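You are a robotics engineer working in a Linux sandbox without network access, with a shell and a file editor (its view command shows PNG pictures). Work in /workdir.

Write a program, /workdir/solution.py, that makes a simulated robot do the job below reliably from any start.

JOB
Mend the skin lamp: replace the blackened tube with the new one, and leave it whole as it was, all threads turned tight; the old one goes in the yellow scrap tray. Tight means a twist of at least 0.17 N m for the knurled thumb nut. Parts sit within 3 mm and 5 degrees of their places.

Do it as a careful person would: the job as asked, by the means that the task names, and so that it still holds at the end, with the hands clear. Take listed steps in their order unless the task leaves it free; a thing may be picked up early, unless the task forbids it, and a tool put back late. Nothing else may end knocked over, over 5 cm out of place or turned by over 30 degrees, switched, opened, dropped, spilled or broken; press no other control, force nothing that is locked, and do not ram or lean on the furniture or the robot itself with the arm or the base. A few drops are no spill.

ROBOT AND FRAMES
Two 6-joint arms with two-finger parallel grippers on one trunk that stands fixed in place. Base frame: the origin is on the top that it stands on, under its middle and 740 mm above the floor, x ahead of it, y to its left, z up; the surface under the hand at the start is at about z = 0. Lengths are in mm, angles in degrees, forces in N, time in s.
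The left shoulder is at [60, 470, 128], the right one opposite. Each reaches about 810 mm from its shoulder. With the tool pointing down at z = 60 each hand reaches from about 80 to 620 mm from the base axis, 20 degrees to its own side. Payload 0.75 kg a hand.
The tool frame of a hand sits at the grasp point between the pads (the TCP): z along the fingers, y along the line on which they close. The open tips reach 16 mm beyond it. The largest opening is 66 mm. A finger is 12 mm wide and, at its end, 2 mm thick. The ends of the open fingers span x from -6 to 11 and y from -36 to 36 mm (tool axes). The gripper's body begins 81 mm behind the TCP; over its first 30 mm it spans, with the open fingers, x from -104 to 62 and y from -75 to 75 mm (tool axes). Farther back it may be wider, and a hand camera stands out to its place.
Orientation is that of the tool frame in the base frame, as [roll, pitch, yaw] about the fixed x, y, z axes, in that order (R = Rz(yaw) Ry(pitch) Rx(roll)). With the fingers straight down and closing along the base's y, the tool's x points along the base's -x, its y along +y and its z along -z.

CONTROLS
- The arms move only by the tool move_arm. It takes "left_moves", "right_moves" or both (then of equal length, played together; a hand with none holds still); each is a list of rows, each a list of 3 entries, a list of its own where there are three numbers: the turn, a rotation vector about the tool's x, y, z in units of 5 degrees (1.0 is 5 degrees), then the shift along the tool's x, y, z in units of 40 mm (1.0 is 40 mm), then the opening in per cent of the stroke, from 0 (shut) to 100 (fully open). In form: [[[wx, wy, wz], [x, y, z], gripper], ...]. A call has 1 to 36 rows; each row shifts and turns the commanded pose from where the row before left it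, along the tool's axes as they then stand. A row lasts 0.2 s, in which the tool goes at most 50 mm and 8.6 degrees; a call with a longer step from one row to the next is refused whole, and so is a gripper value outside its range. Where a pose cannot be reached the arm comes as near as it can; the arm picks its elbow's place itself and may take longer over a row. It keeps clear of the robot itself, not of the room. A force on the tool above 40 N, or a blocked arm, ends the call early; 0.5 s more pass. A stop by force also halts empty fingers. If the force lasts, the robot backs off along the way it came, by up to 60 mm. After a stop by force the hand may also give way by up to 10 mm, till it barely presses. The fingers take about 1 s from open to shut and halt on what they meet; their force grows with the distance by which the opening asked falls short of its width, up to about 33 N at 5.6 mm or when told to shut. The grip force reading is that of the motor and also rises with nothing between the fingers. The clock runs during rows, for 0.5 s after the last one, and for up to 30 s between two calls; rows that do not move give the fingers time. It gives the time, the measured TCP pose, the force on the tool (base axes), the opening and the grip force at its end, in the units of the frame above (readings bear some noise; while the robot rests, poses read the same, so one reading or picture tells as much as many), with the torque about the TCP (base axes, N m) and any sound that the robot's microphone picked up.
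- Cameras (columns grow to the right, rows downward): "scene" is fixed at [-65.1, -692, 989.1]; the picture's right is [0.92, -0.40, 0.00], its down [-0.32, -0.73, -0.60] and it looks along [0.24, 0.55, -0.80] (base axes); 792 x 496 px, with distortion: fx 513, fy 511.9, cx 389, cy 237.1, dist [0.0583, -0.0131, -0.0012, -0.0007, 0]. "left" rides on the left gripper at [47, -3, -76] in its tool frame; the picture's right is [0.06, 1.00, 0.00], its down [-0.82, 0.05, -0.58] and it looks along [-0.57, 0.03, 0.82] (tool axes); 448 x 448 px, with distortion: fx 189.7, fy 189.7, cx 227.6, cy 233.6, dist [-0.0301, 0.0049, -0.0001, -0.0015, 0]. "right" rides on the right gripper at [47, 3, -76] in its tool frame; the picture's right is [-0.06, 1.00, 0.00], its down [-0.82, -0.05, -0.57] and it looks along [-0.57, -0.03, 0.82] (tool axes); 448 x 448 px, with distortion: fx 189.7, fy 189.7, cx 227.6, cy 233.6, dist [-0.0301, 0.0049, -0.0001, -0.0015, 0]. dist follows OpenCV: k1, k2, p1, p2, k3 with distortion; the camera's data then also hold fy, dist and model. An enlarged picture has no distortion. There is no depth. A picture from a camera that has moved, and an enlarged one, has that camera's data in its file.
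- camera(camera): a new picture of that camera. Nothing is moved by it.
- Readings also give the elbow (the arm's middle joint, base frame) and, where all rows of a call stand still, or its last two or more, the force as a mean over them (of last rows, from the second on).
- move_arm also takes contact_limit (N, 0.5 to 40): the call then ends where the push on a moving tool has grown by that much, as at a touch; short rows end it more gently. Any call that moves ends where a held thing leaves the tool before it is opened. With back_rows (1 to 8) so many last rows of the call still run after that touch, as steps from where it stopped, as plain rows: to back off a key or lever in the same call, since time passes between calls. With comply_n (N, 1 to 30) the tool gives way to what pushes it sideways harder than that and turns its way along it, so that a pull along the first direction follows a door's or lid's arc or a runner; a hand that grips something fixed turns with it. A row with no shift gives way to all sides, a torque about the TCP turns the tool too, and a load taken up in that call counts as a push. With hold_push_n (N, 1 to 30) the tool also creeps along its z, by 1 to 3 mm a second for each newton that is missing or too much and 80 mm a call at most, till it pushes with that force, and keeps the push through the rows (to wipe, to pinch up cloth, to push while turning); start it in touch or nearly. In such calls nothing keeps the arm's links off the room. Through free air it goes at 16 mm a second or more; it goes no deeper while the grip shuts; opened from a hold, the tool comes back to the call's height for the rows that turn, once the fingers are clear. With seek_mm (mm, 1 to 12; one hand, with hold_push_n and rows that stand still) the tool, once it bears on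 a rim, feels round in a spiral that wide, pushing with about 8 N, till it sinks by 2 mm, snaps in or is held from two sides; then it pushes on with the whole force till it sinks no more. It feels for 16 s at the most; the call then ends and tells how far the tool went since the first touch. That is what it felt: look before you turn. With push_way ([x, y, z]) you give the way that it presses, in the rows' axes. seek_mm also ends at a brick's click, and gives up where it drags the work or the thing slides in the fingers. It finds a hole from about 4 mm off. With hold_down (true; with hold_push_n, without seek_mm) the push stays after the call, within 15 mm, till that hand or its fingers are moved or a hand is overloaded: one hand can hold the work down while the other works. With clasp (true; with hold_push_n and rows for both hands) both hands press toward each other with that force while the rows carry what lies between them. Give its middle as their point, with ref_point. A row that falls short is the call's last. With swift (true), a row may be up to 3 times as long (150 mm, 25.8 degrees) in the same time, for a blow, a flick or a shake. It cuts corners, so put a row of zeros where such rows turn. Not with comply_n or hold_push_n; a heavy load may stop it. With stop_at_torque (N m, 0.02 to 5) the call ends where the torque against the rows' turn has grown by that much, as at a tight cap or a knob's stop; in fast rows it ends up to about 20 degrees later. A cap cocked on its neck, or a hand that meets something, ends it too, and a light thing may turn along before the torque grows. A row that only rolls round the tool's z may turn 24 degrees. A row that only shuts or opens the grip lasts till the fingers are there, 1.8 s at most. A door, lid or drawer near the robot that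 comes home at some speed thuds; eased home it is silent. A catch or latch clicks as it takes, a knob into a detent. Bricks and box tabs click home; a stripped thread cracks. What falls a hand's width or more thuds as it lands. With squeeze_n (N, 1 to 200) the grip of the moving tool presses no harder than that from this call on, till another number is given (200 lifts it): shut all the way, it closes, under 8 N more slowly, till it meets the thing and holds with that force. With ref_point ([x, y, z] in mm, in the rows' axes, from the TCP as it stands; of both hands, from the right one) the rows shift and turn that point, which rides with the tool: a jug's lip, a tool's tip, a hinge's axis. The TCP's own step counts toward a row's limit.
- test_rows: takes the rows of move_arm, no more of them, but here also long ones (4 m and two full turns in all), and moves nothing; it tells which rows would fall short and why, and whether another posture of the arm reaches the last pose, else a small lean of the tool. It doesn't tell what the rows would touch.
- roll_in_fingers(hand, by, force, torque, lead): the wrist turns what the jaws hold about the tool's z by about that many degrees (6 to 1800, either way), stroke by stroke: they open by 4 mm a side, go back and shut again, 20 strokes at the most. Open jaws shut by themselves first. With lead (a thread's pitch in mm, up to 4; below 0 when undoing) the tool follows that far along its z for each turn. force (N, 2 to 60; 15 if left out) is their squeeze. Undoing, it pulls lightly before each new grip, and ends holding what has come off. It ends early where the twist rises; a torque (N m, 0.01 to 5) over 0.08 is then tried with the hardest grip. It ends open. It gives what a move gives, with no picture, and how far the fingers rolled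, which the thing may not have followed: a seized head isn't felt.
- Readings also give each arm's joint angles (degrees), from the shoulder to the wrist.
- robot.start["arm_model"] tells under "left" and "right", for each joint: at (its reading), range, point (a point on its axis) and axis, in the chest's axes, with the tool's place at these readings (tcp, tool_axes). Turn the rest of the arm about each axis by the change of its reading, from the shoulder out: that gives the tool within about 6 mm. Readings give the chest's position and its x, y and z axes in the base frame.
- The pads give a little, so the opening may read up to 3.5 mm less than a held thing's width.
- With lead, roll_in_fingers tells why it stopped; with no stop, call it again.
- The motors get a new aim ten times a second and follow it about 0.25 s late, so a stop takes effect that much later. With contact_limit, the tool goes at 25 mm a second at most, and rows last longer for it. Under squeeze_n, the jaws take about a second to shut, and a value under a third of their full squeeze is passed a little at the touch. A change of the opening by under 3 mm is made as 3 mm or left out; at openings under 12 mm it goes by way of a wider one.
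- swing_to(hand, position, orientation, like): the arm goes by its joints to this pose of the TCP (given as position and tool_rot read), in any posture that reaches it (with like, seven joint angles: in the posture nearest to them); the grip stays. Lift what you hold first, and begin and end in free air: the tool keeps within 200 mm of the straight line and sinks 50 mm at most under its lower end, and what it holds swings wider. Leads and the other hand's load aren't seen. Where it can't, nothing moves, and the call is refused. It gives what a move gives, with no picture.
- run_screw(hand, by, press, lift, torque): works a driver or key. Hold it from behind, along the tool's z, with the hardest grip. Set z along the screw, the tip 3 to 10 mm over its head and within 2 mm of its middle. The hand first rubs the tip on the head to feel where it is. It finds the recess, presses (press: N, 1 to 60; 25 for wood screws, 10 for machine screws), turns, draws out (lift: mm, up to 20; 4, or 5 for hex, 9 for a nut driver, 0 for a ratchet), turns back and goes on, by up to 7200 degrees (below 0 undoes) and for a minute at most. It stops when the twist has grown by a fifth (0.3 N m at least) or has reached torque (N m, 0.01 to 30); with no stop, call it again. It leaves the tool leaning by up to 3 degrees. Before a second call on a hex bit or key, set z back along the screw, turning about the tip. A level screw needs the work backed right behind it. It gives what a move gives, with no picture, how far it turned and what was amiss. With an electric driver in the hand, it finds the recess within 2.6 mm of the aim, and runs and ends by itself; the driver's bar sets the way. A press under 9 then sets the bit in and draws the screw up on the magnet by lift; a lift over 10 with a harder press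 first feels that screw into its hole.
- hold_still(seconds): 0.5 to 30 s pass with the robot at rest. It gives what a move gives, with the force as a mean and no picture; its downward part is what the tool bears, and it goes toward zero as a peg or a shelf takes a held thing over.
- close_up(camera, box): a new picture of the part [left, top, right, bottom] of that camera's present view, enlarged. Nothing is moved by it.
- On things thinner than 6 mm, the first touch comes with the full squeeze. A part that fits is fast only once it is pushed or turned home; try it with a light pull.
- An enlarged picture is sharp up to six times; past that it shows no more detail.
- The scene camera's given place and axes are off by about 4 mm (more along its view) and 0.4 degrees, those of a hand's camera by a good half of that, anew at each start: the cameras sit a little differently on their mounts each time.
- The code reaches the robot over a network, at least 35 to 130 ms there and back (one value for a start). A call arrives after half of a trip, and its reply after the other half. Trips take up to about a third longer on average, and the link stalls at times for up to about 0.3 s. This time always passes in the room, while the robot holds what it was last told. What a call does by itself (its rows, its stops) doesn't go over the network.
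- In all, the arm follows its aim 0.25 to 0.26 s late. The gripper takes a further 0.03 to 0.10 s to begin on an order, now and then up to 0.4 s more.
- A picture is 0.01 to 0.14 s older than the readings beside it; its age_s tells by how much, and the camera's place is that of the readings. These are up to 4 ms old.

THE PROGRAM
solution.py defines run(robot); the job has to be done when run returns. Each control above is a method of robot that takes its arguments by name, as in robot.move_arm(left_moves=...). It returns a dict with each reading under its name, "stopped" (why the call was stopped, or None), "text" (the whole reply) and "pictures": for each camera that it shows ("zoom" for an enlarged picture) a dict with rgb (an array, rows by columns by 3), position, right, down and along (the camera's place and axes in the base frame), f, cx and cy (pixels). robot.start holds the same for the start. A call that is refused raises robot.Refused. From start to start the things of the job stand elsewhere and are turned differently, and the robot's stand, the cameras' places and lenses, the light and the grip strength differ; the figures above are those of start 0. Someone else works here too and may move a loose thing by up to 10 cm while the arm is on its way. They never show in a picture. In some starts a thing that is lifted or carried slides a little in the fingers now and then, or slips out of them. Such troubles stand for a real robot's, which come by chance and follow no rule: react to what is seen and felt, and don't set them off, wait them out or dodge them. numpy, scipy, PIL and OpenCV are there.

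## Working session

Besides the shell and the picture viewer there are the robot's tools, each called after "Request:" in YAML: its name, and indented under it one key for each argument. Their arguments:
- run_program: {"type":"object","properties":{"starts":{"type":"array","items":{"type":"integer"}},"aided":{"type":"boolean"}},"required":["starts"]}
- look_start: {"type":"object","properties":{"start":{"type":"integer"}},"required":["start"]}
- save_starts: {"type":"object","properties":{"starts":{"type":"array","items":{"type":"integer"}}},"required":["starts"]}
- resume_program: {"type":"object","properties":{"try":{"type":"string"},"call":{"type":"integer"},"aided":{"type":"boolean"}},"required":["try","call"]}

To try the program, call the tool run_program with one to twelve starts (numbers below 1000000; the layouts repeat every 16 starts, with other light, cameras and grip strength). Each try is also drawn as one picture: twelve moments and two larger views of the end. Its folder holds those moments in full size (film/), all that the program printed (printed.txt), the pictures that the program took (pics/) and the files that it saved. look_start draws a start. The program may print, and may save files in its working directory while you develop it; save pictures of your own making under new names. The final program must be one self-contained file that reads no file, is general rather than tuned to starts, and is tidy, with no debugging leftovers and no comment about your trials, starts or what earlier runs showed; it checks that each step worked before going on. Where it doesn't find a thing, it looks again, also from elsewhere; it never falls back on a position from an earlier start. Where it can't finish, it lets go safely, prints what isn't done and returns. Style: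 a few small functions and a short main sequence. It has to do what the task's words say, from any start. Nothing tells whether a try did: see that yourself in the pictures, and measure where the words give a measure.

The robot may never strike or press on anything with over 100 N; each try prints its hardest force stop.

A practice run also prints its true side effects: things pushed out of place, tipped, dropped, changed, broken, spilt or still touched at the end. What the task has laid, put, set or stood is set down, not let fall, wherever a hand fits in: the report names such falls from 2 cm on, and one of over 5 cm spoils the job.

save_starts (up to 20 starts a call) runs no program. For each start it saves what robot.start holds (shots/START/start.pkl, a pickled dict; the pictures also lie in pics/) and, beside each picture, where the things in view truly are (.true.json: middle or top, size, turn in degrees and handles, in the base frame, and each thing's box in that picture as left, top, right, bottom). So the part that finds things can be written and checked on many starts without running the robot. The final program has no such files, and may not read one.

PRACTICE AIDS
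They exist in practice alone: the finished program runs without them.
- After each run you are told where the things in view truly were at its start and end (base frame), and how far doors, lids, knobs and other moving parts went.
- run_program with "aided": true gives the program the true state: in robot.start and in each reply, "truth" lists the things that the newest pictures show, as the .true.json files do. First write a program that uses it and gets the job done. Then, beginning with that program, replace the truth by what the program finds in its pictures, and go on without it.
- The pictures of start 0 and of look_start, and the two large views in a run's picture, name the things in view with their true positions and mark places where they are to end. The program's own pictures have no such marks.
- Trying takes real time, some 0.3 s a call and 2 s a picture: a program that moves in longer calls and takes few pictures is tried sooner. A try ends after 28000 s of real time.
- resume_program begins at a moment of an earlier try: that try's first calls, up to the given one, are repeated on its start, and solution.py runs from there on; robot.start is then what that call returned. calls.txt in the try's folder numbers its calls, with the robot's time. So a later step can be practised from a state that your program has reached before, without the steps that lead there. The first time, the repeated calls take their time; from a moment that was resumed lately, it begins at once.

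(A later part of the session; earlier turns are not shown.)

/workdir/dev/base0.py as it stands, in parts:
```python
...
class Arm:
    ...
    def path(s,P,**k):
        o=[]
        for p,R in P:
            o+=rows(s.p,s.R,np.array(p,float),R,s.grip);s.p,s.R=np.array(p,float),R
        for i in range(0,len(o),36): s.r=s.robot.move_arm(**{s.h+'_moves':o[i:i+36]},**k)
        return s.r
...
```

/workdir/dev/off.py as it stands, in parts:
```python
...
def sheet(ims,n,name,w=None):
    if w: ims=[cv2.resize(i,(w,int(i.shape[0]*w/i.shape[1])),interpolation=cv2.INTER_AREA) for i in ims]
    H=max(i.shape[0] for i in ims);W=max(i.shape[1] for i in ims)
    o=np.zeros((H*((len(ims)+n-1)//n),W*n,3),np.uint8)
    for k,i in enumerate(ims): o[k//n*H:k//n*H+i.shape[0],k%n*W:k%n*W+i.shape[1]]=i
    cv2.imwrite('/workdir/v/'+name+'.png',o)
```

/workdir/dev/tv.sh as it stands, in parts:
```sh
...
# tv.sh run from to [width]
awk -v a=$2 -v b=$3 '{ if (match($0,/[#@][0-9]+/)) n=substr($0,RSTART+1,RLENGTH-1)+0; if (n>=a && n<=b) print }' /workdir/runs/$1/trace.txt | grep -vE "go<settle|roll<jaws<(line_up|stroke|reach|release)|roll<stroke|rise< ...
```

View /workdir/v/a.png

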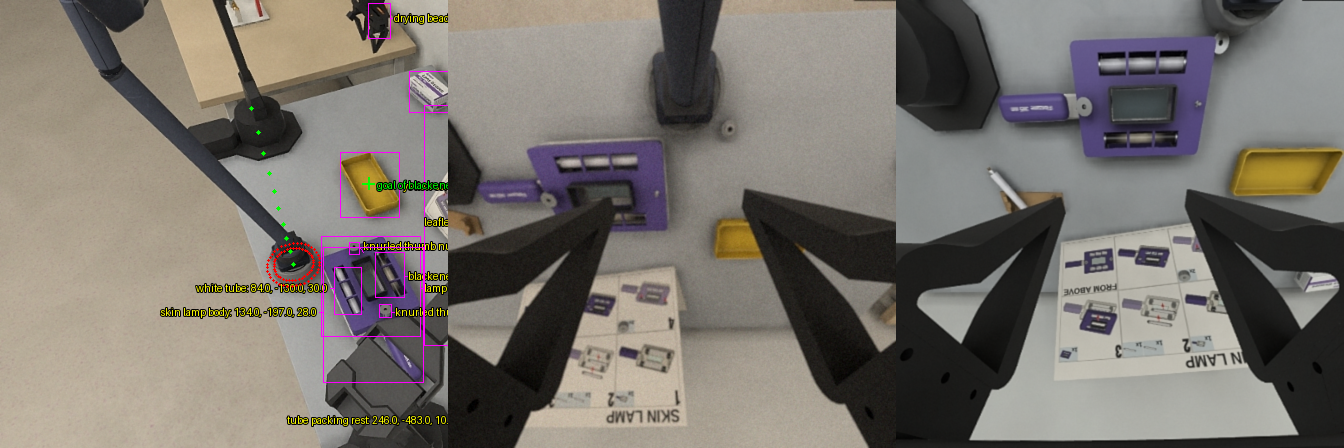

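```bash
cd /workdir && awk '/DROP/{p=1} /== take_off_cover/{p=0} p' runs/030_start33/trace.txt | grep -E "nut 170 \[|nut 30|TROUBLE|short|lined (ly|nut)|out of reach" | sed -E "s/\.0([],)])/\1/g; s/, /,/g; s/tilt.*//; s/ +/ /g; s/,\(\[13[0-9],-2[12][0-9],53.*//" | head -48 | cut -c1-165
```

```text
!! TROUBLE ('the nut slipped out of the fingers',) #84
!! TROUBLE ("the nut isn't on its stud",) #96
 @115 lying nut 170 [399.6,-129,0,0,0,83.8] [(0,0.85),(0,0.53)] [([129,156,8],136,180)
 #119 216.4 r go<travel<slipping [345.6,-180.9,319.9] J 87.1 F [-11.8,-13.3,-12.2] Mz 0.05 w 65.6 ['right hand out of reach,approached as far as the arm can: row 12 
!! TROUBLE ("the right arm can't get there",) #119
 @127 lying nut 170 [456.6,-292.5,0,0,0,141] [(0,0.76),(0,0.73)] [([129,156,8],136,180)
 @136 lying nut 170 [399.6,-128.5,0,0,0,85.3] [(0,0.87),(0,0.51)] [([129,156,8],136,180)
 @142 lying nut 30 None [(0,0.09),(0,-0.04)] [([129,156,8],136,180)
!! TROUBLE ("the lying nut isn't where it was",) #142
 @162 lying nut 170 [440.1,-127,0,0,0,79.8] [(0,0.97),(0,0.56)] [([129,156,8],136,180)
 @182 lying nut 170 [436.6,-138,0,0,0,81.9] [(0,0.73),(0,0.44)] [([129,156,8],136,180)
 @191 lying nut 170 [440.6,-127.5,0,0,0,80.3] [(0,0.93),(0,0.59)] [([129,156,8],136,180)
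 @214 nut 170 [138.7,153.9,42.2,-0,0,90] [(30,0.38)] [([129,156,8],136,180)
 @214 nut 170 [141.5,154.3,-3.9,0,-0,90] [(79,0.99)] [([129,156,8],136,180)
 lined nut [ 0.6 -0.14 -1.32 0.43 -0.19 0.12] 
 short -1.8 [ 1.1 -1.44 -1.82 0.05 0.01 -0. ]
 short -1.5 [-0.05 -1.35 -1.54 -0.3 -0.39 -0.03]
 @240 nut 170 [197.1,-1.9,46.1,0,-0.1,90] [(39,0.49)] [([199,10,8],115,180)
 @240 nut 170 [204.9,-0.5,1,0.1,0,90] [(54,0.68)] [([199,10,8],115,180)
 @248 nut 30 None [] []
!! TROUBLE ("the nut isn't where it was",) #248
 @259 nut 170 [266,-34.6,44.6,0,0,90] [(37,0.46)] []
 @259 nut 170 [282.6,-37.7,0.1,0,0,90] [(44,0.55)] []
 @269 nut 30 None [] []
!! TROUBLE ("the nut isn't where it was",) #269
 @280 nut 170 [273.8,-41.6,43.3,0,0,90] [(30,0.38)] []
 @280 nut 170 [279.6,-40.1,0.6,0,-0,90] [(42,0.53)] []
 lined nut [-0.8 -0.31 -0.29 -0.37 0.29 -0.03] 
 short -1.3 [ 0.5 -0.61 -1.29 0.12 0.08 0.12]
 short -7.6 [ 1.97 -1.86 -7.59 -0.57 -0.19 0.14]
 @303 nut 170 [304.7,-687.3,-2.3,-0,0.1,90] [(51,0.64)] [([299,-699,8],129,180)
 lined nut [ 0.17 0.27 -0.28 0.1 -0.12 0.09] 
 short 1.0 [-0.73 -0.23 1.02 0.29 -0.04 -0.31]
 lined nut [ 0.14 0. -2.73 -0.05 -0.24 -0.19] 
 short 2.7 [ 0.94 -1.5 2.67 -0.05 0.16 0.39]
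 short 13.8 [ 0.69 -0.66 13.83 0.9 -0.44 -0.31]
 @346 lying nut 170 [289.3,-678.8,0,0,0,27.1] [(1,1.02),(0,0.42)] [([284,-692,12],115,90)
 lined lying nut [-0.04 0.23 -0.44 -0.14 -0.14 -0.89] 
 short -1.5 [ 0.26 -0.97 -1.54 0.22 -0.03 -0.3 ]
 short 9.7 [ 0.79 -0.06 9.73 0.44 -0.61 -0.23]
 @371 nut 170 [285.9,-678.4,-2.6,0,0,90] [(67,0.84)] [([280,-689,8],-173,0)
 lined nut [ 0.03 0.07 0.88 -0.28 -0.34 -0.21] 
 short 7.5 [ 1.43 -1.93 7.48 -0.38 -0.24 -0.31]
 lined nut [-0.05 0.01 -0.93 0.13 -0.04 -0.11] 
 short 0.4 [-0.15 -0.79 0.37 0.03 -0.27 -0.51]
 short -0.6 [-1.17 0.97 -0.65 -0.23 0.29 0.26]
 short 1.0 [0.6 0.21 1.01 0.23 0.12 0.07]
 short 1.8 [ 0.72 0.25 1.77 0.36 0.13 -0.34]
```

```bash
cd /workdir && awk '/DROP old/{p=1} p' runs/030_start53/trace.txt | grep -E "tube (300|20|110) \[|lower<reach|short" | sed -E "s/\.0([],)])/\1/g; s/, /,/g; s/tilt.*//; s/ +/ /g; s/Mz.*//" | grep -B4 short | head -30 | cut -c1-135; python - <<'E'
import sys; sys.path.insert(0,'/workdir/dev')
from off import *
sheet([cv2.imread(f)[:330,150:650] for f in sorted(glob.glob('/workdir/runs/030_start33/film/*.png'))[1:4]+sorted(glob.glob('/workdir/runs/030_start53/film/*.png'))[8:11]],3,'a')
E
```

```text
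 @406 old tube 20 [374.7,-13.1,3.6,6.9,-11.9,93.3] [(83,0.8),(71,0.68)] [([373,-8,8],-86,100)]
 #408 838.3 r go<lower<reach [372.1,-9.9,20.4] J -32.5 F [-1.9,-4.5,-0.6] 
 #409 839.9 r go<lower<reach [371.8,-10.5,20.4] J -31.9 F [-2.6,-2.9,-0.5] 
 #410 841.7 r go<lower<reach [372,-10.4,20.5] J -32.5 F [2.6,4.5,3.1] 
 short 8.5 [-0.94 0.79 8.52 -0.03 -0.17 0.42]
--
 @460 old tube 110 [376.3,-2.3,-0.3,-7.2,-28.3,89.4] [(60,0.64),(40,0.38)] [([373,-8,8],-86,101)]
 #462 945.7 r go<lower<reach [370.2,26.3,33.9] J -16.1 F [-0.9,-3.7,1] 
 #463 947.3 r go<lower<reach [370.1,26.4,33.9] J -16.3 F [-1.2,-3.3,0.8] 
 #464 949.2 r go<lower<reach [369.9,26.2,33.7] J -16.2 F [-3.6,-6.6,0.4] 
 short 26.8 [-0.77 0.32 26.81 -0.47 -0.15 0.41]
--
 @502 old tube 20 [373.2,-10,1.5,5.8,-12,91.3] [(80,0.77),(54,0.52)] [([370,-9,8],-88,56)]
 #504 1033.4 r go<lower<reach [372.8,-32.2,20.3] J -29.9 F [-0.1,-2.2,-0.9] 
 #505 1034.8 r go<lower<reach [371.9,-33,20.3] J -30.6 F [-2.8,-2.6,-1] 
 #506 1036.6 r go<lower<reach [371.3,-34.1,20.3] J -30.6 F [-5.4,-8.7,-0.3] 
 short 12.9 [-0.75 -2.36 12.9 -0.48 0.24 0.09]
--
 #553 1133.4 r go<lower<reach [369.6,-9.6,33.4] J -8.2 F [-0.8,-0.6,-0.2] 
 #554 1135.7 r go<lower<reach [367.8,-7.9,31.5] J -7.4 F [0.1,1.7,0] 
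 #555 1138.3 r go<lower<reach [367.3,-10.7,21.1] J -6.7 F [-3.3,-9,0] 
 #556 1139.9 r go<lower<reach [367.7,-10.3,21] J -6.7 F [-4.8,-5.4,7.4] 
 short 6.9 [-1.13 1.97 6.86 0.16 -0.09 0.23]
--
 #605 1237.7 r go<lower<reach [369.5,-7.6,31.6] J -9.0 F [-0.9,-1.9,-0.9] 
 #606 1239.7 r go<lower<reach [372.6,-6.2,31.9] J -7.8 F [0.2,3,0.9] 
 #607 1242.1 r go<lower<reach [370.8,-6.4,20.8] J -6.7 F [-2.3,-2.1,8.3] 
 #608 1244.0 r go<lower<reach [371.1,-6.4,21] J -6.3 F [1.3,3.6,3.8] 
 short 7.4 [-0.01 2.21 7.36 0.53 -0.66 0.43]
--
```

View /workdir/v/a.png

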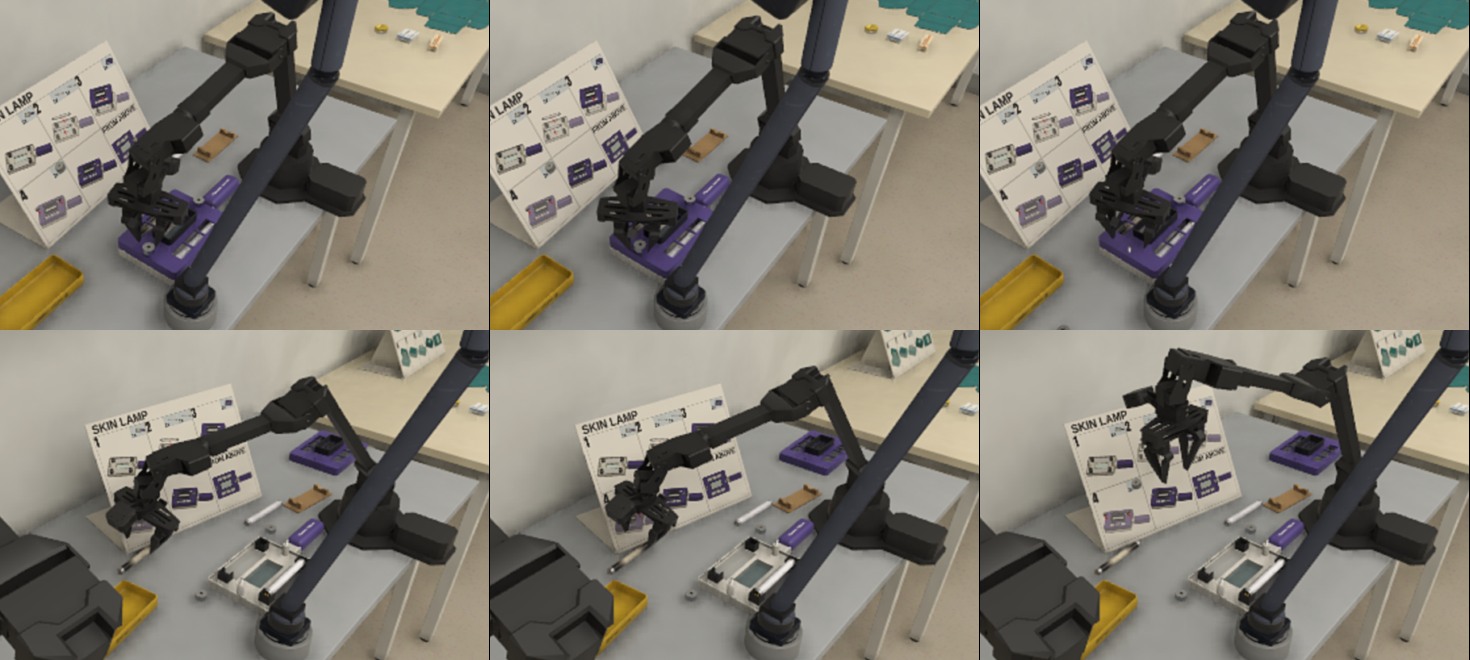

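```bash
cd /workdir && cat src/a_vision.py
```

```text
"""Mend the skin lamp: nuts off, cover off, change the blackened tube, cover on, nuts tight.

Things are found by fitting models of their edges to the pictures. The hands lie some way
off their readings, so each one is lined up by its own camera just above its goal.
Poses are 4 x 4 matrices, in mm and degrees. The lamp's frame lies on the table under the
middle of the cover, with x along the tubes; the cover shares it while it is in place.
"""
from collections import namedtuple
from contextlib import suppress
from functools import lru_cache
from itertools import product

import cv2
import numpy as np
from numpy.linalg import inv, norm
from scipy.ndimage import gaussian_filter as blur
from scipy.spatial.transform import Rotation

X, Y, Z = np.eye(3)


# ---------------------------------------------------------------- geometry

def rot(*vector):
    return Rotation.from_rotvec(vector, degrees=True).as_matrix()


def rotvec(R):
    return Rotation.from_matrix(R[:3, :3]).as_rotvec(degrees=True)


def frame(R, place=(0, 0, 0)):
    T = np.eye(4)
    T[:3, :3], T[:3, 3] = R[:3, :3], place
    return T


def shift(*way):
    return frame(np.eye(3), way)


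def apply(T, points):
    return np.asarray(points, float) @ T[:3, :3].T + T[:3, 3]


def unit(v):
    return v / (norm(v, axis=-1, keepdims=True) + 1e-12)


def wrap(angle, period=360):
    return (angle + period / 2) % period - period / 2


def bearing(v):
    return np.degrees(np.arctan2(v[1], v[0]))


def gap(A, B):
    """The shift and the turn that take pose B to pose A."""
    return np.r_[A[:3, 3] - B[:3, 3], rotvec(A @ inv(B))]


def nudge(T, change):
    return frame(rot(*change[3:]) @ T[:3, :3], T[:3, 3] + change[:3])


def level(T, height):
    return frame(rot(0, 0, bearing(T[:3, 0])), (T[0, 3], T[1, 3], height))


def down(heading, place=(0, 0, 0), lean=0):
    """A tool pose with the fingers down, the camera facing the heading, the wrist leaning back."""
    return frame(rot(0, 0, heading) @ np.diag([-1., 1, -1]) @ rot(0, -lean, 0), place)


def corners(low, high):
    return np.array(list(product(*zip(low, high))), float)


# ---------------------------------------------------------------- edge models
# A model gives the edges that show from an eye. Across an edge the named map of the picture,
# times gain, falls from inside to outside; on mirroring metal it may go either way.

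Edges = namedtuple('Edges', 'points along outward map gain either', defaults=[False])


def outline(boxes, step=3):
    """Points and normals on the straight sides of boxes (x, y, half x, half y, corner)."""
    rows = []
    for (x, y, hx, hy, corner), side in product(boxes, (1, -1)):
        xs, ys = (np.linspace(corner - h, h - corner, int(2 * (h - corner) / step) + 2) for h in (hx, hy))
        rows += [(x + t, y + side * hy, 0, side) for t in xs] + [(x + side * hx, y + t, side, 0) for t in ys]
    return np.array(rows, float)


def silhouette(shape, bottom, top, eye, behind=()):
    """The edges of an upright prism, but for those hidden behind the given blocks."""
    outward = np.c_[shape[:, 2:], np.zeros(len(shape))]
    facing = ((eye[:2] - shape[:, :2]) * shape[:, 2:]).sum(1) > 0
    points = np.c_[shape[:, :2], np.where(facing, bottom, top)]
    for block in behind:
        cuts = (np.array(block)[:, None] - points) / (eye - points + 1e-9)
        free = np.maximum(cuts.min(0).max(1), 0) >= cuts.max(0).min(1)
        points, outward = points[free], outward[free]
    return points, np.cross(outward, Z), outward


def ring(radius, height, count):
    outward = np.array([rot(0, 0, 360 * i / count) @ X for i in range(count)])
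    return radius * outward + height * Z, np.cross(outward, Z), outward


RIM, INNER_RIM = outline([(0, 0, 100, 76, 10)]), outline([(0, 0, 97, 73, 10)])
HOOD, LENS, TRAY = outline([(0, 0, 50, 24, 7)]), outline([(0, 0, 47, 21, 2)], 2), outline([(0, 0, 95, 45, 10)])
WINDOWS = outline([(x, y, 19.5, 12.75, 2) for x in (-43, 0, 43) for y in (-50, 50)]) * [1, 1, -1, -1]
CRADLES = outline([(x, y, 10.6, 12, 1.5) for x in (-69, 69) for y in (-50, 50)], 1.5)


def cover_edges(eye):
    hood = [((-51, -25, 45.1), (51, 25, 66))]
    return [Edges(*silhouette(RIM, 22, 45, eye, hood), 'purple', 1),
            Edges(*silhouette(WINDOWS, 42, 45, eye, hood), 'vivid', .8),
            Edges(*silhouette(HOOD, 45, 65, eye), 'vivid', -.8)]


def lens_edges(eye):
    return [Edges(*silhouette(LENS, 14, 14, eye), 'light', -2.5)]


def body_edges(eye):
    tubes = [((-74, y - 8, 22), (74, y + 8, 35.9)) for y in (-50, 50)]
    closed_sides = CRADLES[CRADLES[:, 0] * CRADLES[:, 2] >= 0]
    return lens_edges(eye) + [Edges(*silhouette(closed_sides, 14, 36.5, eye, tubes), 'light', -1),
                              Edges(*silhouette(RIM, 22, 22, eye), 'light', 3),
                              Edges(*silhouette(INNER_RIM, 22, 22, eye), 'light', -3)]


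def tray_edges(eye):
    return [Edges(*silhouette(TRAY, 2, 28, eye), 'warm', 3)]


def nut_edges(eye):
    return [Edges(*ring(radius, 16, 40), 'light', 4, True) for radius in (3.35, 11.95)]


def tube_edges(eye, stretch=np.linspace(-57, 57, 40), gain=4):
    """A stretch of the glass's sides, and its borders with the caps; the tube lies along x."""
    toward, rim = unit(eye * [0, 1, 1]), np.arccos(8 / max(norm(eye[1:]), 9))
    sides, ends = (np.outer(np.cos(rim * part), toward) + np.outer(np.sin(rim * part), np.cross(X, toward))
                   for part in (np.repeat([1, -1], len(stretch)), np.tile(np.linspace(-.7, .7, 12), 2)))
    axial = np.outer(np.repeat([1, -1], 12), X)
    return [Edges(np.outer(np.tile(stretch, 2), X) + 8 * sides, np.tile(X, (len(sides), 1)), sides, 'light', gain),
            Edges(59 * axial + 8 * ends, np.cross(X, ends), axial, 'light', gain)]


def old_tube_edges(eye):
    blackened = np.linspace(36, 57, 14)
    return tube_edges(eye, np.r_[blackened, -blackened], -4) + tube_edges(eye, np.linspace(-20, 20, 12))[:1]


def finger_edges(opening):
    heel, toe, outer = np.array([(-2.1, 0, 16), (7.9, 0, 16), (7.9, 1.43, 16)])
    lines = ((heel, (-14.28, 4, -40), 20, (-1, -1, 0)), (toe, heel - toe, 10, (0, -1, 1)),
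             (outer, (6.06, 12.6, -30), 20, (1, 0, 0)))
    rows = [np.array([start + np.array(run) * (i + 1) / (count + 1) + opening / 2 * Y, run, out]) * [1, side, 1]
            for side in (1, -1) for start, run, count, out in lines for i in range(count)]
    points, along, outward = np.array(rows).transpose(1, 0, 2)
    return [Edges(points, unit(along), outward, 'light', -1.5)]


# ---------------------------------------------------------------- vision

class View:
    """A picture, its maps less the camera's colour cast, the camera's pose and the pixels that aren't to be used."""

    def __init__(self, picture, cast=0):
        self.rgb = cv2.GaussianBlur(picture['rgb'].astype(np.float32), (0, 0), .7)
        axes = np.array([picture['right'], picture['down'], picture['along']]).T
        self.pose = frame(Rotation.from_matrix(axes).as_matrix(), picture['position'])
        self.focus = np.array([picture['f'], picture.get('fy', picture['f'])])
        self.centre = np.array([picture['cx'], picture['cy']]) - .5
        self.distortion = picture.get('dist', [0] * 5)
        r, g, b = cv2.split(self.rgb)
        warm = (g - b) / (g + b + 12) - cast
        self.maps = dict(light=np.log((r + g + b) / 3 + 15), warm=warm, purple=np.clip(-15 * warm - .45, 0, 1),
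                         vivid=np.log(np.maximum(-warm * (g + b + 12), 5)))
        self.blind = np.ones(r.shape, np.uint8)
        self.blind[4:-4, 4:-4] = 0

    def pixels(self, points):
        x, y, z = np.moveaxis(apply(inv(self.pose), points), -1, 0)
        x, y = x / np.maximum(z, 1), y / np.maximum(z, 1)
        k1, k2, p1, p2, _ = self.distortion
        r = np.minimum(x * x + y * y, 4)
        bend = 1 + k1 * r + k2 * r * r + 2 * np.clip(p1 * y + p2 * x, -.01, .01)
        return np.stack([x * bend + p2 * r, y * bend + p1 * r], -1) * self.focus + self.centre

    def hide(self, points):
        cv2.fillConvexPoly(self.blind, cv2.convexHull(np.clip(self.pixels(points), -9999, 9999).astype(np.int32)), 1)


def sample(image, pixels):
    grid = np.clip(pixels, -9999, 9999).astype(np.float32).reshape(len(pixels), -1, 2)
    values = cv2.remap(image, grid[..., 0], grid[..., 1], cv2.INTER_LINEAR, borderMode=cv2.BORDER_REPLICATE)
    return values.reshape(pixels.shape[:-1] + image.shape[2:])


def plane(middle, cells, cell, height):
    x, y = np.mgrid[-cells:cells + 1, -cells:cells + 1] * cell
    return np.dstack([middle[0] + x, middle[1] + y, np.full(x.shape, height)])


def match_edges(view, pose, edges, reach):
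    """For each model point: the nearby edge's pixel and normal, if it is found, if it is in view."""
    at, ahead, out = (view.pixels(apply(pose, edges.points + .1 * d)) for d in (0, edges.along, edges.outward))
    normal = unit((ahead - at)[:, ::-1] * [1, -1])
    normal *= np.sign(((out - at) * normal).sum(1))[:, None]
    shown = sample(view.blind, at) == 0
    offsets = np.arange(-reach - 2, reach + 2.1, .5)
    line = edges.gain * sample(view.maps[edges.map], at[:, None] + normal[:, None] * offsets[:, None])
    fall, offsets = (line[:, :-8] + line[:, 2:-6] - line[:, 6:-2] - line[:, 8:]) / 2, offsets[4:-4]
    fall, each = abs(fall) if edges.either else fall, np.arange(len(at))
    best = (fall * (1 - .5 * (offsets / reach) ** 2)).argmax(1)
    at, found = at + normal * offsets[best, None], shown & (fall[each, best] > .4)
    # The steepest change of colour gives the edge to a fraction of a pixel.
    offsets = np.arange(-3.5, 3.6, .5)
    colour = sample(view.rgb, at[:, None] + normal[:, None] * offsets[:, None])
    slope = ((colour[:, 3:] - colour[:, :-3]) * unit(colour[:, -3] - colour[:, 2])[:, None]).sum(2)
    peak = slope[:, 1:-1].argmax(1) + 1
    a, b, c = (slope[each, peak + i] for i in (-1, 0, 1))
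    at = at + normal * (offsets[peak] + .75 + .5 * np.clip((a - c) / (2 * (a - 2 * b + c) - 1e-6), -1, 1))[:, None]
    return at, normal, found & (b >= a) & (b >= c) & (sample(view.blind, at) == 0), shown


Fit = namedtuple('Fit', 'pose count share')


def fit(view, model, guess, slack):
    """Pull a model onto the picture; slack tells how far off each of the guess's six values may be."""
    pose, stiffness = guess, 1 / np.square(slack, dtype=float)
    for reach in (12, 6, 3, 2, 2):
        groups = [edges for edges in model(apply(inv(pose), view.pose[:3, 3])) if len(edges.points)]
        at, normal, found, shown = map(np.concatenate, zip(*[match_edges(view, pose, e, reach) for e in groups]))
        points, at, normal = np.concatenate([e.points for e in groups])[found], at[found], normal[found]
        for scale in np.maximum(reach / np.arange(1, 6), .5):
            placed = apply(pose, points)
            pixels = view.pixels(placed)
            miss = ((at - pixels) * normal).sum(1)
            slope = np.stack([((view.pixels(placed + .01 * d) - pixels) * normal).sum(1) / .01 for d in (X, Y, Z)], 1)
            slope = np.c_[slope, np.radians(np.cross(placed - pose[:3, 3], slope))]
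            weighted = slope.T * .5 / (scale + miss ** 2 / scale) ** 2
            pose = nudge(pose, np.linalg.solve(weighted @ slope + np.diag(stiffness),
                                               weighted @ miss - stiffness * gap(pose, guess)))
    count = (abs(miss) < .8).sum()
    return Fit(pose, count, count / max(shown.sum(), 1))


def search(view, model, guess, radius, turns, cell, count=4):
    """The poses, shifted and turned on the table from the guess, that lie best on edges."""
    cell = max(cell, .7 * norm(guess[:3, 3] - view.pose[:3, 3]) / view.focus[0])
    size = max(norm(edges.points, axis=1).max() for edges in model(1000 * Z))
    span, margin = int(radius / cell), int(size / cell) + 2

    @lru_cache(None)
    def field(name, gain, either, height):
        pixels = view.pixels(plane(guess[:3, 3], span + margin, cell, height))
        flat = cv2.GaussianBlur(-3 * gain * sample(view.maps[name], pixels), (0, 0), .6)
        fall = np.gradient(flat, axis=0) + 1j * np.gradient(flat, axis=1)
        usable = cv2.dilate(sample(view.blind, pixels), None) == 0
        return ((usable * fall / np.hypot(abs(fall), .6)) ** (1 + either)).astype(np.complex64)

    poses, scores = [nudge(guess, np.r_[0, 0, 0, 0, 0, turn]) for turn in turns], []
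    for pose in poses:
        groups, score = model(apply(inv(pose), view.pose[:3, 3])), 0
        skip = 1 + sum(len(edges.points) for edges in groups) // 200 * 2
        for edges in groups:
            for point, out in zip(edges.points[::skip] @ pose[:3, :3].T, edges.outward[::skip] @ pose[:3, :3].T):
                i, j = margin + np.round(point[:2] / cell).astype(int)
                near = field(*edges[3:], pose[2, 3] + 4 * round(point[2] / 4))[i:i + 2 * span + 1, j:j + 2 * span + 1]
                score = score + (near * complex(out[0], -out[1]) ** (1 + edges.either)).real
        scores.append(score)
    scores, found, apart = np.array(scores), [], 1 + margin // 6
    for _ in range(count):
        turn, i, j = np.unravel_index(scores.argmax(), scores.shape)
        found.append(shift((i - span) * cell, (j - span) * cell, 0) @ poses[turn])
        scores[:, max(i - apart, 0):i + apart + 1, max(j - apart, 0):j + apart + 1] = -np.inf
    return found


def knurl_score(view, points):
    """How much each point of a half-millimetre grid looks like a lone patch of short stripes, and their bearing."""
    pixels = view.pixels(points)
    light, blind = blur(sample(view.maps['light'], pixels), 1), cv2.dilate(sample(view.blind, pixels), np.ones((9, 9)))
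    fall = np.gradient(light, axis=0) + 1j * np.gradient(light, axis=1)
    fall *= (1 - blind) / np.hypot(abs(fall), .03)
    grain = blur(fall ** 2, 7) * (1 - abs(blur(fall, 7)) / (blur(abs(fall), 7) + 1e-6))
    angle, busy = np.angle(-grain) / 2, abs(fall) ** 2 + .15 * blind
    cells, beyond = np.indices(grain.shape).T, 34 * np.dstack([np.sin(angle), np.cos(angle)])
    striped = abs(grain) - np.maximum(sample(abs(grain), cells + beyond), sample(abs(grain), cells - beyond))
    lone, coloured = 2 * blur(busy, 14) - 3 * blur(busy, 50), 2 * blur(abs(sample(view.maps['warm'], pixels)), 20)
    return striped + lone - coloured, np.degrees(angle)
```

```bash
cd /workdir && cat src/b_hand.py
```

```text
class Thing:
    """Something to be found, with the least fit that counts as a find and its last known pose."""

    def __init__(self, name, model, count, share, height=0, slack=(20, 20, 8, 4, 4, 5), roam=110):
        self.name, self.model, self.count, self.share = name, model, count, share
        self.height, self.slack, self.roam = height, slack, roam
        self.pose, self.twins, self.is_level, self.is_lost = None, [], False, True

    def fits(self, view, guess, radius, turn):
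        starts = search(view, self.model, guess, radius, np.arange(-turn, turn + 1, 5), 2 + radius // 150)
        return [fit(view, self.model, start, self.slack) for start in [guess] + starts]

    def locate(self, view, guess, radius, turn=0, strictness=.8):
        """The thing's pose near the guess, or None; the places of its twins don't count."""
        share = strictness * self.share
        fits = [f for f in self.fits(view, guess, radius, turn) if f.count >= self.count and f.share >= share
                and all(norm(f.pose[:2, 3] - twin[:2]) > 25 for twin in self.twins)]
        return max(fits, key=lambda f: f.count).pose if fits else None

    def locate_held(self, view, guess):
        pose = self.locate(view, guess, 10)
        return guess if pose is None else pose


class Nut(Thing):
    """A nut that stands on its boss or on its head."""

    def __init__(self):
        super().__init__('nut', nut_edges, 30, .35, slack=(5, 5, 5, 1, 1, .1), roam=30)

    def fits(self, view, guess, radius, turn):
        for start in [guess] + search(view, self.model, guess, radius, [0], .5):
            found = fit(view, self.model, start, self.slack)
            hole, top = (view.pixels(apply(found.pose, ring(radius, 16, 20)[0])) for radius in (2, 5.2))
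            is_pierced = sample(view.maps['light'], top).min() - np.median(sample(view.maps['light'], hole)) > .2
            if is_pierced and np.median(abs(sample(view.maps['warm'], top))) < .12:
                yield found

    def locate_held(self, view, guess):
        """The fingers hide its sides, so the picture tells its direction but not its distance."""
        pose = super().locate_held(view, guess)
        ray = apply(pose, 16 * Z) - view.pose[:3, 3]
        return shift(*ray * (guess[2, 3] - pose[2, 3]) / ray[2]) @ pose


class LyingNut(Thing):
    """A nut on its side, with its axis along x; it is known by its knurl."""

    def __init__(self, least_score):
        super().__init__('lying nut', None, 0, least_score, roam=30)

    def fits(self, view, guess, radius, turn):
        points = plane(guess[:3, 3], 2 * radius + 40, .5, guess[2, 3] + 22)
        points, score, angle = (grid[40:-40, 40:-40] for grid in (points, *knurl_score(view, points)))
        heading, period = bearing(guess[:3, 0]), 180 if radius > self.roam else 90
        for _ in range(4):
            best = np.unravel_index(score.argmax(), score.shape)
            pose = frame(rot(0, 0, heading + wrap(angle[best] - heading, period)), points[best] - 22 * Z)
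            yield Fit(pose, score[best], score[best])
            score[norm(points - points[best], axis=2) < 15] = -1


# ---------------------------------------------------------------- hands

class Trouble(Exception):
    """What keeps a step from going on."""


OPEN, ARM_LENGTH, WORKING_REACH, LOOKOUT_HEIGHT, HIGH_CARRY = 66, 580, 555, 320, 135
DESCENT = 12  # the most that a row goes down
# Places to look for things, ahead of an arm's foot and inward from it.
LOOKOUTS = (110, 310), (240, 0), (240, 250), (200, -250), (380, -100), (200, 420), (140, 140), (100, 490)


class Hand:
    """One arm. Its pose is the reading, mended by the tilt and the sag that its camera has shown."""

    def __init__(self, robot, side, readings):
        self.robot, self.side, self.readings = robot, side, readings
        self.arm = robot.start['arm_model'][side]
        self.shoulder = np.array(self.arm['point'][1]) + readings['chest position']
        self.foot = self.shoulder[:2]
        self.tilt, self.sag, self.cast, self.opening = np.zeros(3), 0, 0, OPEN
        self.eye = inv(self.pose) @ View(robot.start['pictures'][side]).pose
        self.load, self.held, self.heard = None, np.eye(4), ''

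    def read(self, name):
        return np.array(self.readings[f'{self.side}_{name}'], float)

    def read_pose(self):
        return frame(Rotation.from_euler('xyz', self.read('tool_rot'), degrees=True).as_matrix(), self.read('position'))

    def azimuth(self, pose):
        return bearing(pose[:2, 3] - self.foot)

    def wrist(self, pose):
        """The angle of the last joint in a pose that points down."""
        return wrap(self.azimuth(pose) - bearing(pose[:3, 1]) + 90)

    def error(self, pose):
        return np.r_[0, 0, -self.sag, rot(0, 0, self.azimuth(pose)) @ self.tilt]

    @property
    def pose(self):
        return nudge(self.read_pose(), self.error(self.read_pose()))

    def is_at(self, goal, tolerance):
        miss = gap(goal, self.pose)
        return norm(miss[:2]) < tolerance and abs(miss[2]) < 4 and norm(miss[3:]) < 1.2 * tolerance

    def reaches(self, thing):
        return norm(thing.pose[:2, 3] - self.foot) < WORKING_REACH

    def within_reach(self, pose):
        """The pose, brought down and in as far as the arm's length demands."""
        wrist = apply(pose, -200 * Z) - self.shoulder
        height = min(wrist[2], np.sqrt(max(ARM_LENGTH ** 2 - norm(wrist[:2]) ** 2, 170 ** 2)))
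        out = min(norm(wrist[:2]), np.sqrt(ARM_LENGTH ** 2 - height ** 2))
        return shift(*np.r_[out * unit(wrist[:2]), height] - wrist) @ pose

    def jacobian(self):
        chain, columns = shift(*self.readings['chest position']), []
        for j in (0, 1, 3, 4, 5, 6):
            axis, point = chain[:3, :3] @ self.arm['axis'][j], apply(chain, self.arm['point'][j])
            columns.append(np.r_[np.radians(np.cross(axis, self.read('position') - point)), axis])
            turn = rot(*axis * (self.read('joint angles')[j] - self.arm['at'][j]))
            chain = frame(turn, point - turn @ point) @ chain
        return np.array(columns).T

    # Moving

    def play(self, steps, **options):
        """Run (turn, shift) steps in the tool's axes; tells whether one of the options stopped them."""
        rows = [[(turn / 5).tolist(), (way / 40).tolist(), 100 * self.opening / OPEN] for turn, way in steps]
        for first in range(0, len(rows), 36):
            reply = self.robot.move_arm(**{self.side + '_moves': rows[first:first + 36]}, **options)
            self.readings.update(reply)
            self.heard += ''.join(line for line in reply['text'].splitlines() if line.startswith('heard'))
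            if self.load and self.read('width') < 8:
                thing, self.load = self.load, None
                thing.pose, thing.is_lost = self.pose @ self.held, True
                raise Trouble(f'the {thing.name} slipped out of the fingers')
            if len(rows) > 1 and 'out of reach' in reply['text'] or reply['stopped'] and not options:
                raise Trouble(reply['stopped'] or f"the {self.side} arm can't get there")
            if reply['stopped']:
                return True
        return False

    def go(self, *path, step=30, **options):
        now, steps = self.read_pose(), []
        for goal in path:
            change = gap(nudge(goal, -self.error(goal)), now)
            count = 1 + int(max(norm(change[:3]) / step, norm(change[3:]) / 8, -change[2] / DESCENT))
            for _ in range(count):
                steps.append((change[3:] @ now[:3, :3] / count, change[:3] @ now[:3, :3] / count))
                now = nudge(now, change / count)
        return self.play(steps, **options)

    def rise(self, height, step=10):
        self.go(self.within_reach(shift(0, 0, height) @ self.pose), step=step)

    def roll(self, angle, deeper=0, step=24, **options):
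        count = 1 + int(abs(angle) / step)
        return self.play([(angle / count * Z, deeper / count * Z)] * count, **options)

    def face(self, pose):
        self.roll(self.wrist(pose) - self.read('joint angles')[6])

    def push(self, force, **options):
        self.play([(0 * Z, 0 * Z)] * 8, hold_push_n=force, **options)

    def ease(self):
        """Take a push off, so that the hand doesn't plunge when it lets go."""
        for _ in range(12):
            if self.read('contact_force')[2] > 5:
                self.rise(2.5)

    def travel(self, goal, height=100):
        """Go up, then across to above the goal, keeping off the arm's foot and within the wrist's range."""
        start, end = (shift(0, 0, max(height - T[2, 3], 0)) @ T for T in (self.pose, goal))
        start[2, 3] = max(start[2, 3], end[2, 3])
        turn = self.azimuth(end) - self.azimuth(start) - self.wrist(end) + self.wrist(start)
        lean, way = rotvec(end @ inv(frame(rot(0, 0, turn)) @ start)), (end - start)[:2, 3]
        path = [start] * 3
        for part in np.linspace(0, 1, 2 + int(max(norm(way) / 24, (abs(turn) + norm(lean)) / 7))):
            out = start[:2, 3] + part * way - self.foot
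            place = np.r_[self.foot + unit(out) * max(norm(out), 185), start[2, 3]]
            path.append(frame(rot(*part * lean) @ rot(0, 0, part * turn) @ start[:3, :3], place))
        self.go(*map(self.within_reach, path + [path[-1], end]))

    def settle(self, goal, tolerance):
        """Come to rest at the goal with every joint arriving from the same side, past its friction."""
        for _ in range(4):
            joints = self.jacobian()
            up = np.linalg.solve(joints, [0, 0, 12, 0, 0, 0])
            side = np.sign(up)
            side[[0, 3, 5]] = 1, -np.sign(joints[:3, 0] @ joints[:3, 3]), 1
            detour = joints @ (side * np.maximum(abs(up), 1.4))
            self.go(*[nudge(goal, detour * part) for part in (1, 1, .7, .4, .2, .07, 0)])
            if self.is_at(goal, tolerance):
                return

    def lower(self, goal, beyond=12):
        """Feel the way down to the goal and beyond it; tells how far above it the hand came to bear."""
        short = np.inf
        for limit in (6, 8, 11, 12, 12, 12):  # the joints' friction can pass for a light touch
            self.go(shift(0, 0, -beyond) @ goal, step=2.5, contact_limit=limit)
            before, short = short, self.pose[2, 3] - goal[2, 3]
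            if short < 2 or limit > 8 and before - short < 1:
                break
        return short

    # Gripping

    def jaws(self, opening):
        self.opening, self.load, self.held = opening, None, np.eye(4)
        self.roll(0)

    def grip(self, width):
        self.jaws(0)
        if not width - 4.5 < self.read('width') < width + 3:
            raise Trouble(f'the fingers shut to {self.read("width")} mm instead of {width} mm')

    def take(self, thing, width):
        self.grip(width)
        self.load, self.held = thing, inv(self.pose) @ thing.pose

    def release(self):
        self.ease()
        if self.load:
            self.load.pose = self.pose @ self.held
        self.jaws(min(max(self.opening, 1.2 * float(self.read('width')) + 7), OPEN))
        self.rise(max(40, 100 - self.pose[2, 3]), step=5)

    # Seeing

    def view(self, box=None):
        """A picture, or an enlarged part of it, with the fingers hidden."""
        view = View(self.robot.close_up(camera=self.side, box=box)['pictures']['zoom'] if box
                    else self.robot.camera(camera=self.side)['pictures'][self.side], self.cast)
        view.pose = self.pose @ self.eye
        finger = np.r_[corners((-3, -1.5, 17), (9.5, 3, 17)), corners((-34, 7, -70), (27, 38, -70))]
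        for side in (1, -1):
            view.hide(apply(self.pose, (finger + self.read('width') / 2 * Y) * [1, side, 1]))
        return view

    def calibrate(self):
        """Find where the camera sits on its mount from the fingers, and its colour cast from the table."""
        self.jaws(40)
        view = View(self.robot.close_up(camera=self.side, box=[130, 110, 330, 310])['pictures']['zoom'])
        view.pose = self.eye
        edges, slack = finger_edges(self.read('width')), (4, 4, 4, .15, .15, .15)
        guesses = [shift(*self.eye[:3, :3] @ off) for off in product((-4, 0, 4), (-4, 0, 4), (-8, 0, 8))]
        fingers = max((fit(view, lambda eye: edges, guess, slack) for guess in guesses), key=lambda f: f.count)
        if fingers.share < .75:
            raise Trouble("the fingers don't show clearly")
        self.eye = inv(fingers.pose) @ self.eye
        self.jaws(OPEN)
        self.cast += np.median(self.view().maps['warm'][:200])

    def note(self, thing, pose):
        """Keep the pose that was seen; a thing that is known to stand level shows the hand's own error."""
        if thing.is_level:
            seen = inv(self.pose) @ pose
            self.tilt += rot(0, 0, -self.azimuth(self.pose)) @ np.degrees(np.cross(pose[:3, 2], Z))
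            self.sag += (self.pose @ seen)[2, 3]
            pose = level(self.pose @ seen, 0)
        thing.pose, thing.is_lost = pose, False

    def sight(self, thing):
        """See afresh where the thing is, and how the load sits in the fingers."""
        view = self.view()
        if self.load:
            self.held = inv(self.pose) @ self.load.locate_held(view, self.pose @ self.held)
        for radius, turn, strictness in ((20, 5, 1.25), (thing.roam, 90, 1), (20, 5, .78)):
            pose = thing.locate(view, thing.pose, radius, turn, strictness)
            if pose is not None:
                self.note(thing, pose)
                return view
        thing.is_lost = True
        raise Trouble(f"the {thing.name} isn't where it was")

    def look_down(self, place):
        if not self.load:
            self.opening = OPEN
        out = place[:2] - self.foot
        self.travel(down(0, (*self.foot + unit(out) * np.clip(norm(out), 185, 470), LOOKOUT_HEIGHT)))
        return self.view()

    def lookouts(self, thing):
        """The places to look down on: where the thing was last, then all over the arm's reach."""
        places = [self.foot + (ahead, -inward * np.sign(self.foot[1])) for ahead, inward in LOOKOUTS]
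        return places if thing.pose is None else [thing.pose[:2, 3]] + places

    def find(self, thing):
        """Look all round for a sure sight of the thing, then for a fair one; it may lie on or against another."""
        for strictness, place in product((1.3, 1.15, 1), self.lookouts(thing)):
            view = self.look_down(place)
            for raised, slope in ((0, 0), (25, 0), (15, 14), (15, -14)):
                guess = frame(rot(0, 0, 90) @ rot(0, slope, 0), (*place, thing.height + raised))
                pose = thing.locate(view, guess, 300, 90, strictness)
                if pose is not None:
                    return self.note(thing, pose)
        raise Trouble(f"the {thing.name} can't be found")

    def line_up(self, thing, offset, hover, tolerance=1, height=100):
        """Hover over the pose that puts the load, or the bare tool, at this offset on the thing; give that pose."""
        if thing.is_lost:
            self.find(thing)
        if not self.load:
            self.jaws(OPEN)
        for tries in range(10):
            aim = shift(0, 0, hover) @ thing.pose @ offset @ inv(self.held)
            miss = gap(aim, self.pose)
            if tries and self.is_at(aim, tolerance * max(1, tries / 4)):
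                return shift(0, 0, -hover) @ aim
            if norm(miss[:2]) > 25 or norm(miss[3:]) > 20:
                self.travel(aim, height)
            else:
                self.settle(aim, .7 * tolerance)
            self.sight(thing)
        raise Trouble(f"the hand doesn't come to rest over the {thing.name}")

    def reach(self, goal, opening, beyond=0):
        self.jaws(opening)
        if self.lower(goal, beyond) > 4.5:
            raise Trouble('something is in the way of the fingers')

    def set_down(self, pose, height=100):
        goal = pose @ inv(self.held)
        self.travel(goal, height)
        self.go(shift(0, 0, 30) @ goal, step=15)
        self.lower(goal)
        self.release()

    def back_off(self):
        if self.pose[2, 3] < 130:
            self.rise(40, step=5) if self.load else self.release()

    def stand_back(self):
        if self.load:
            self.set_down(self.load.pose, HIGH_CARRY)
        self.travel(down(0, (*self.foot + (240, 0), LOOKOUT_HEIGHT)))
```

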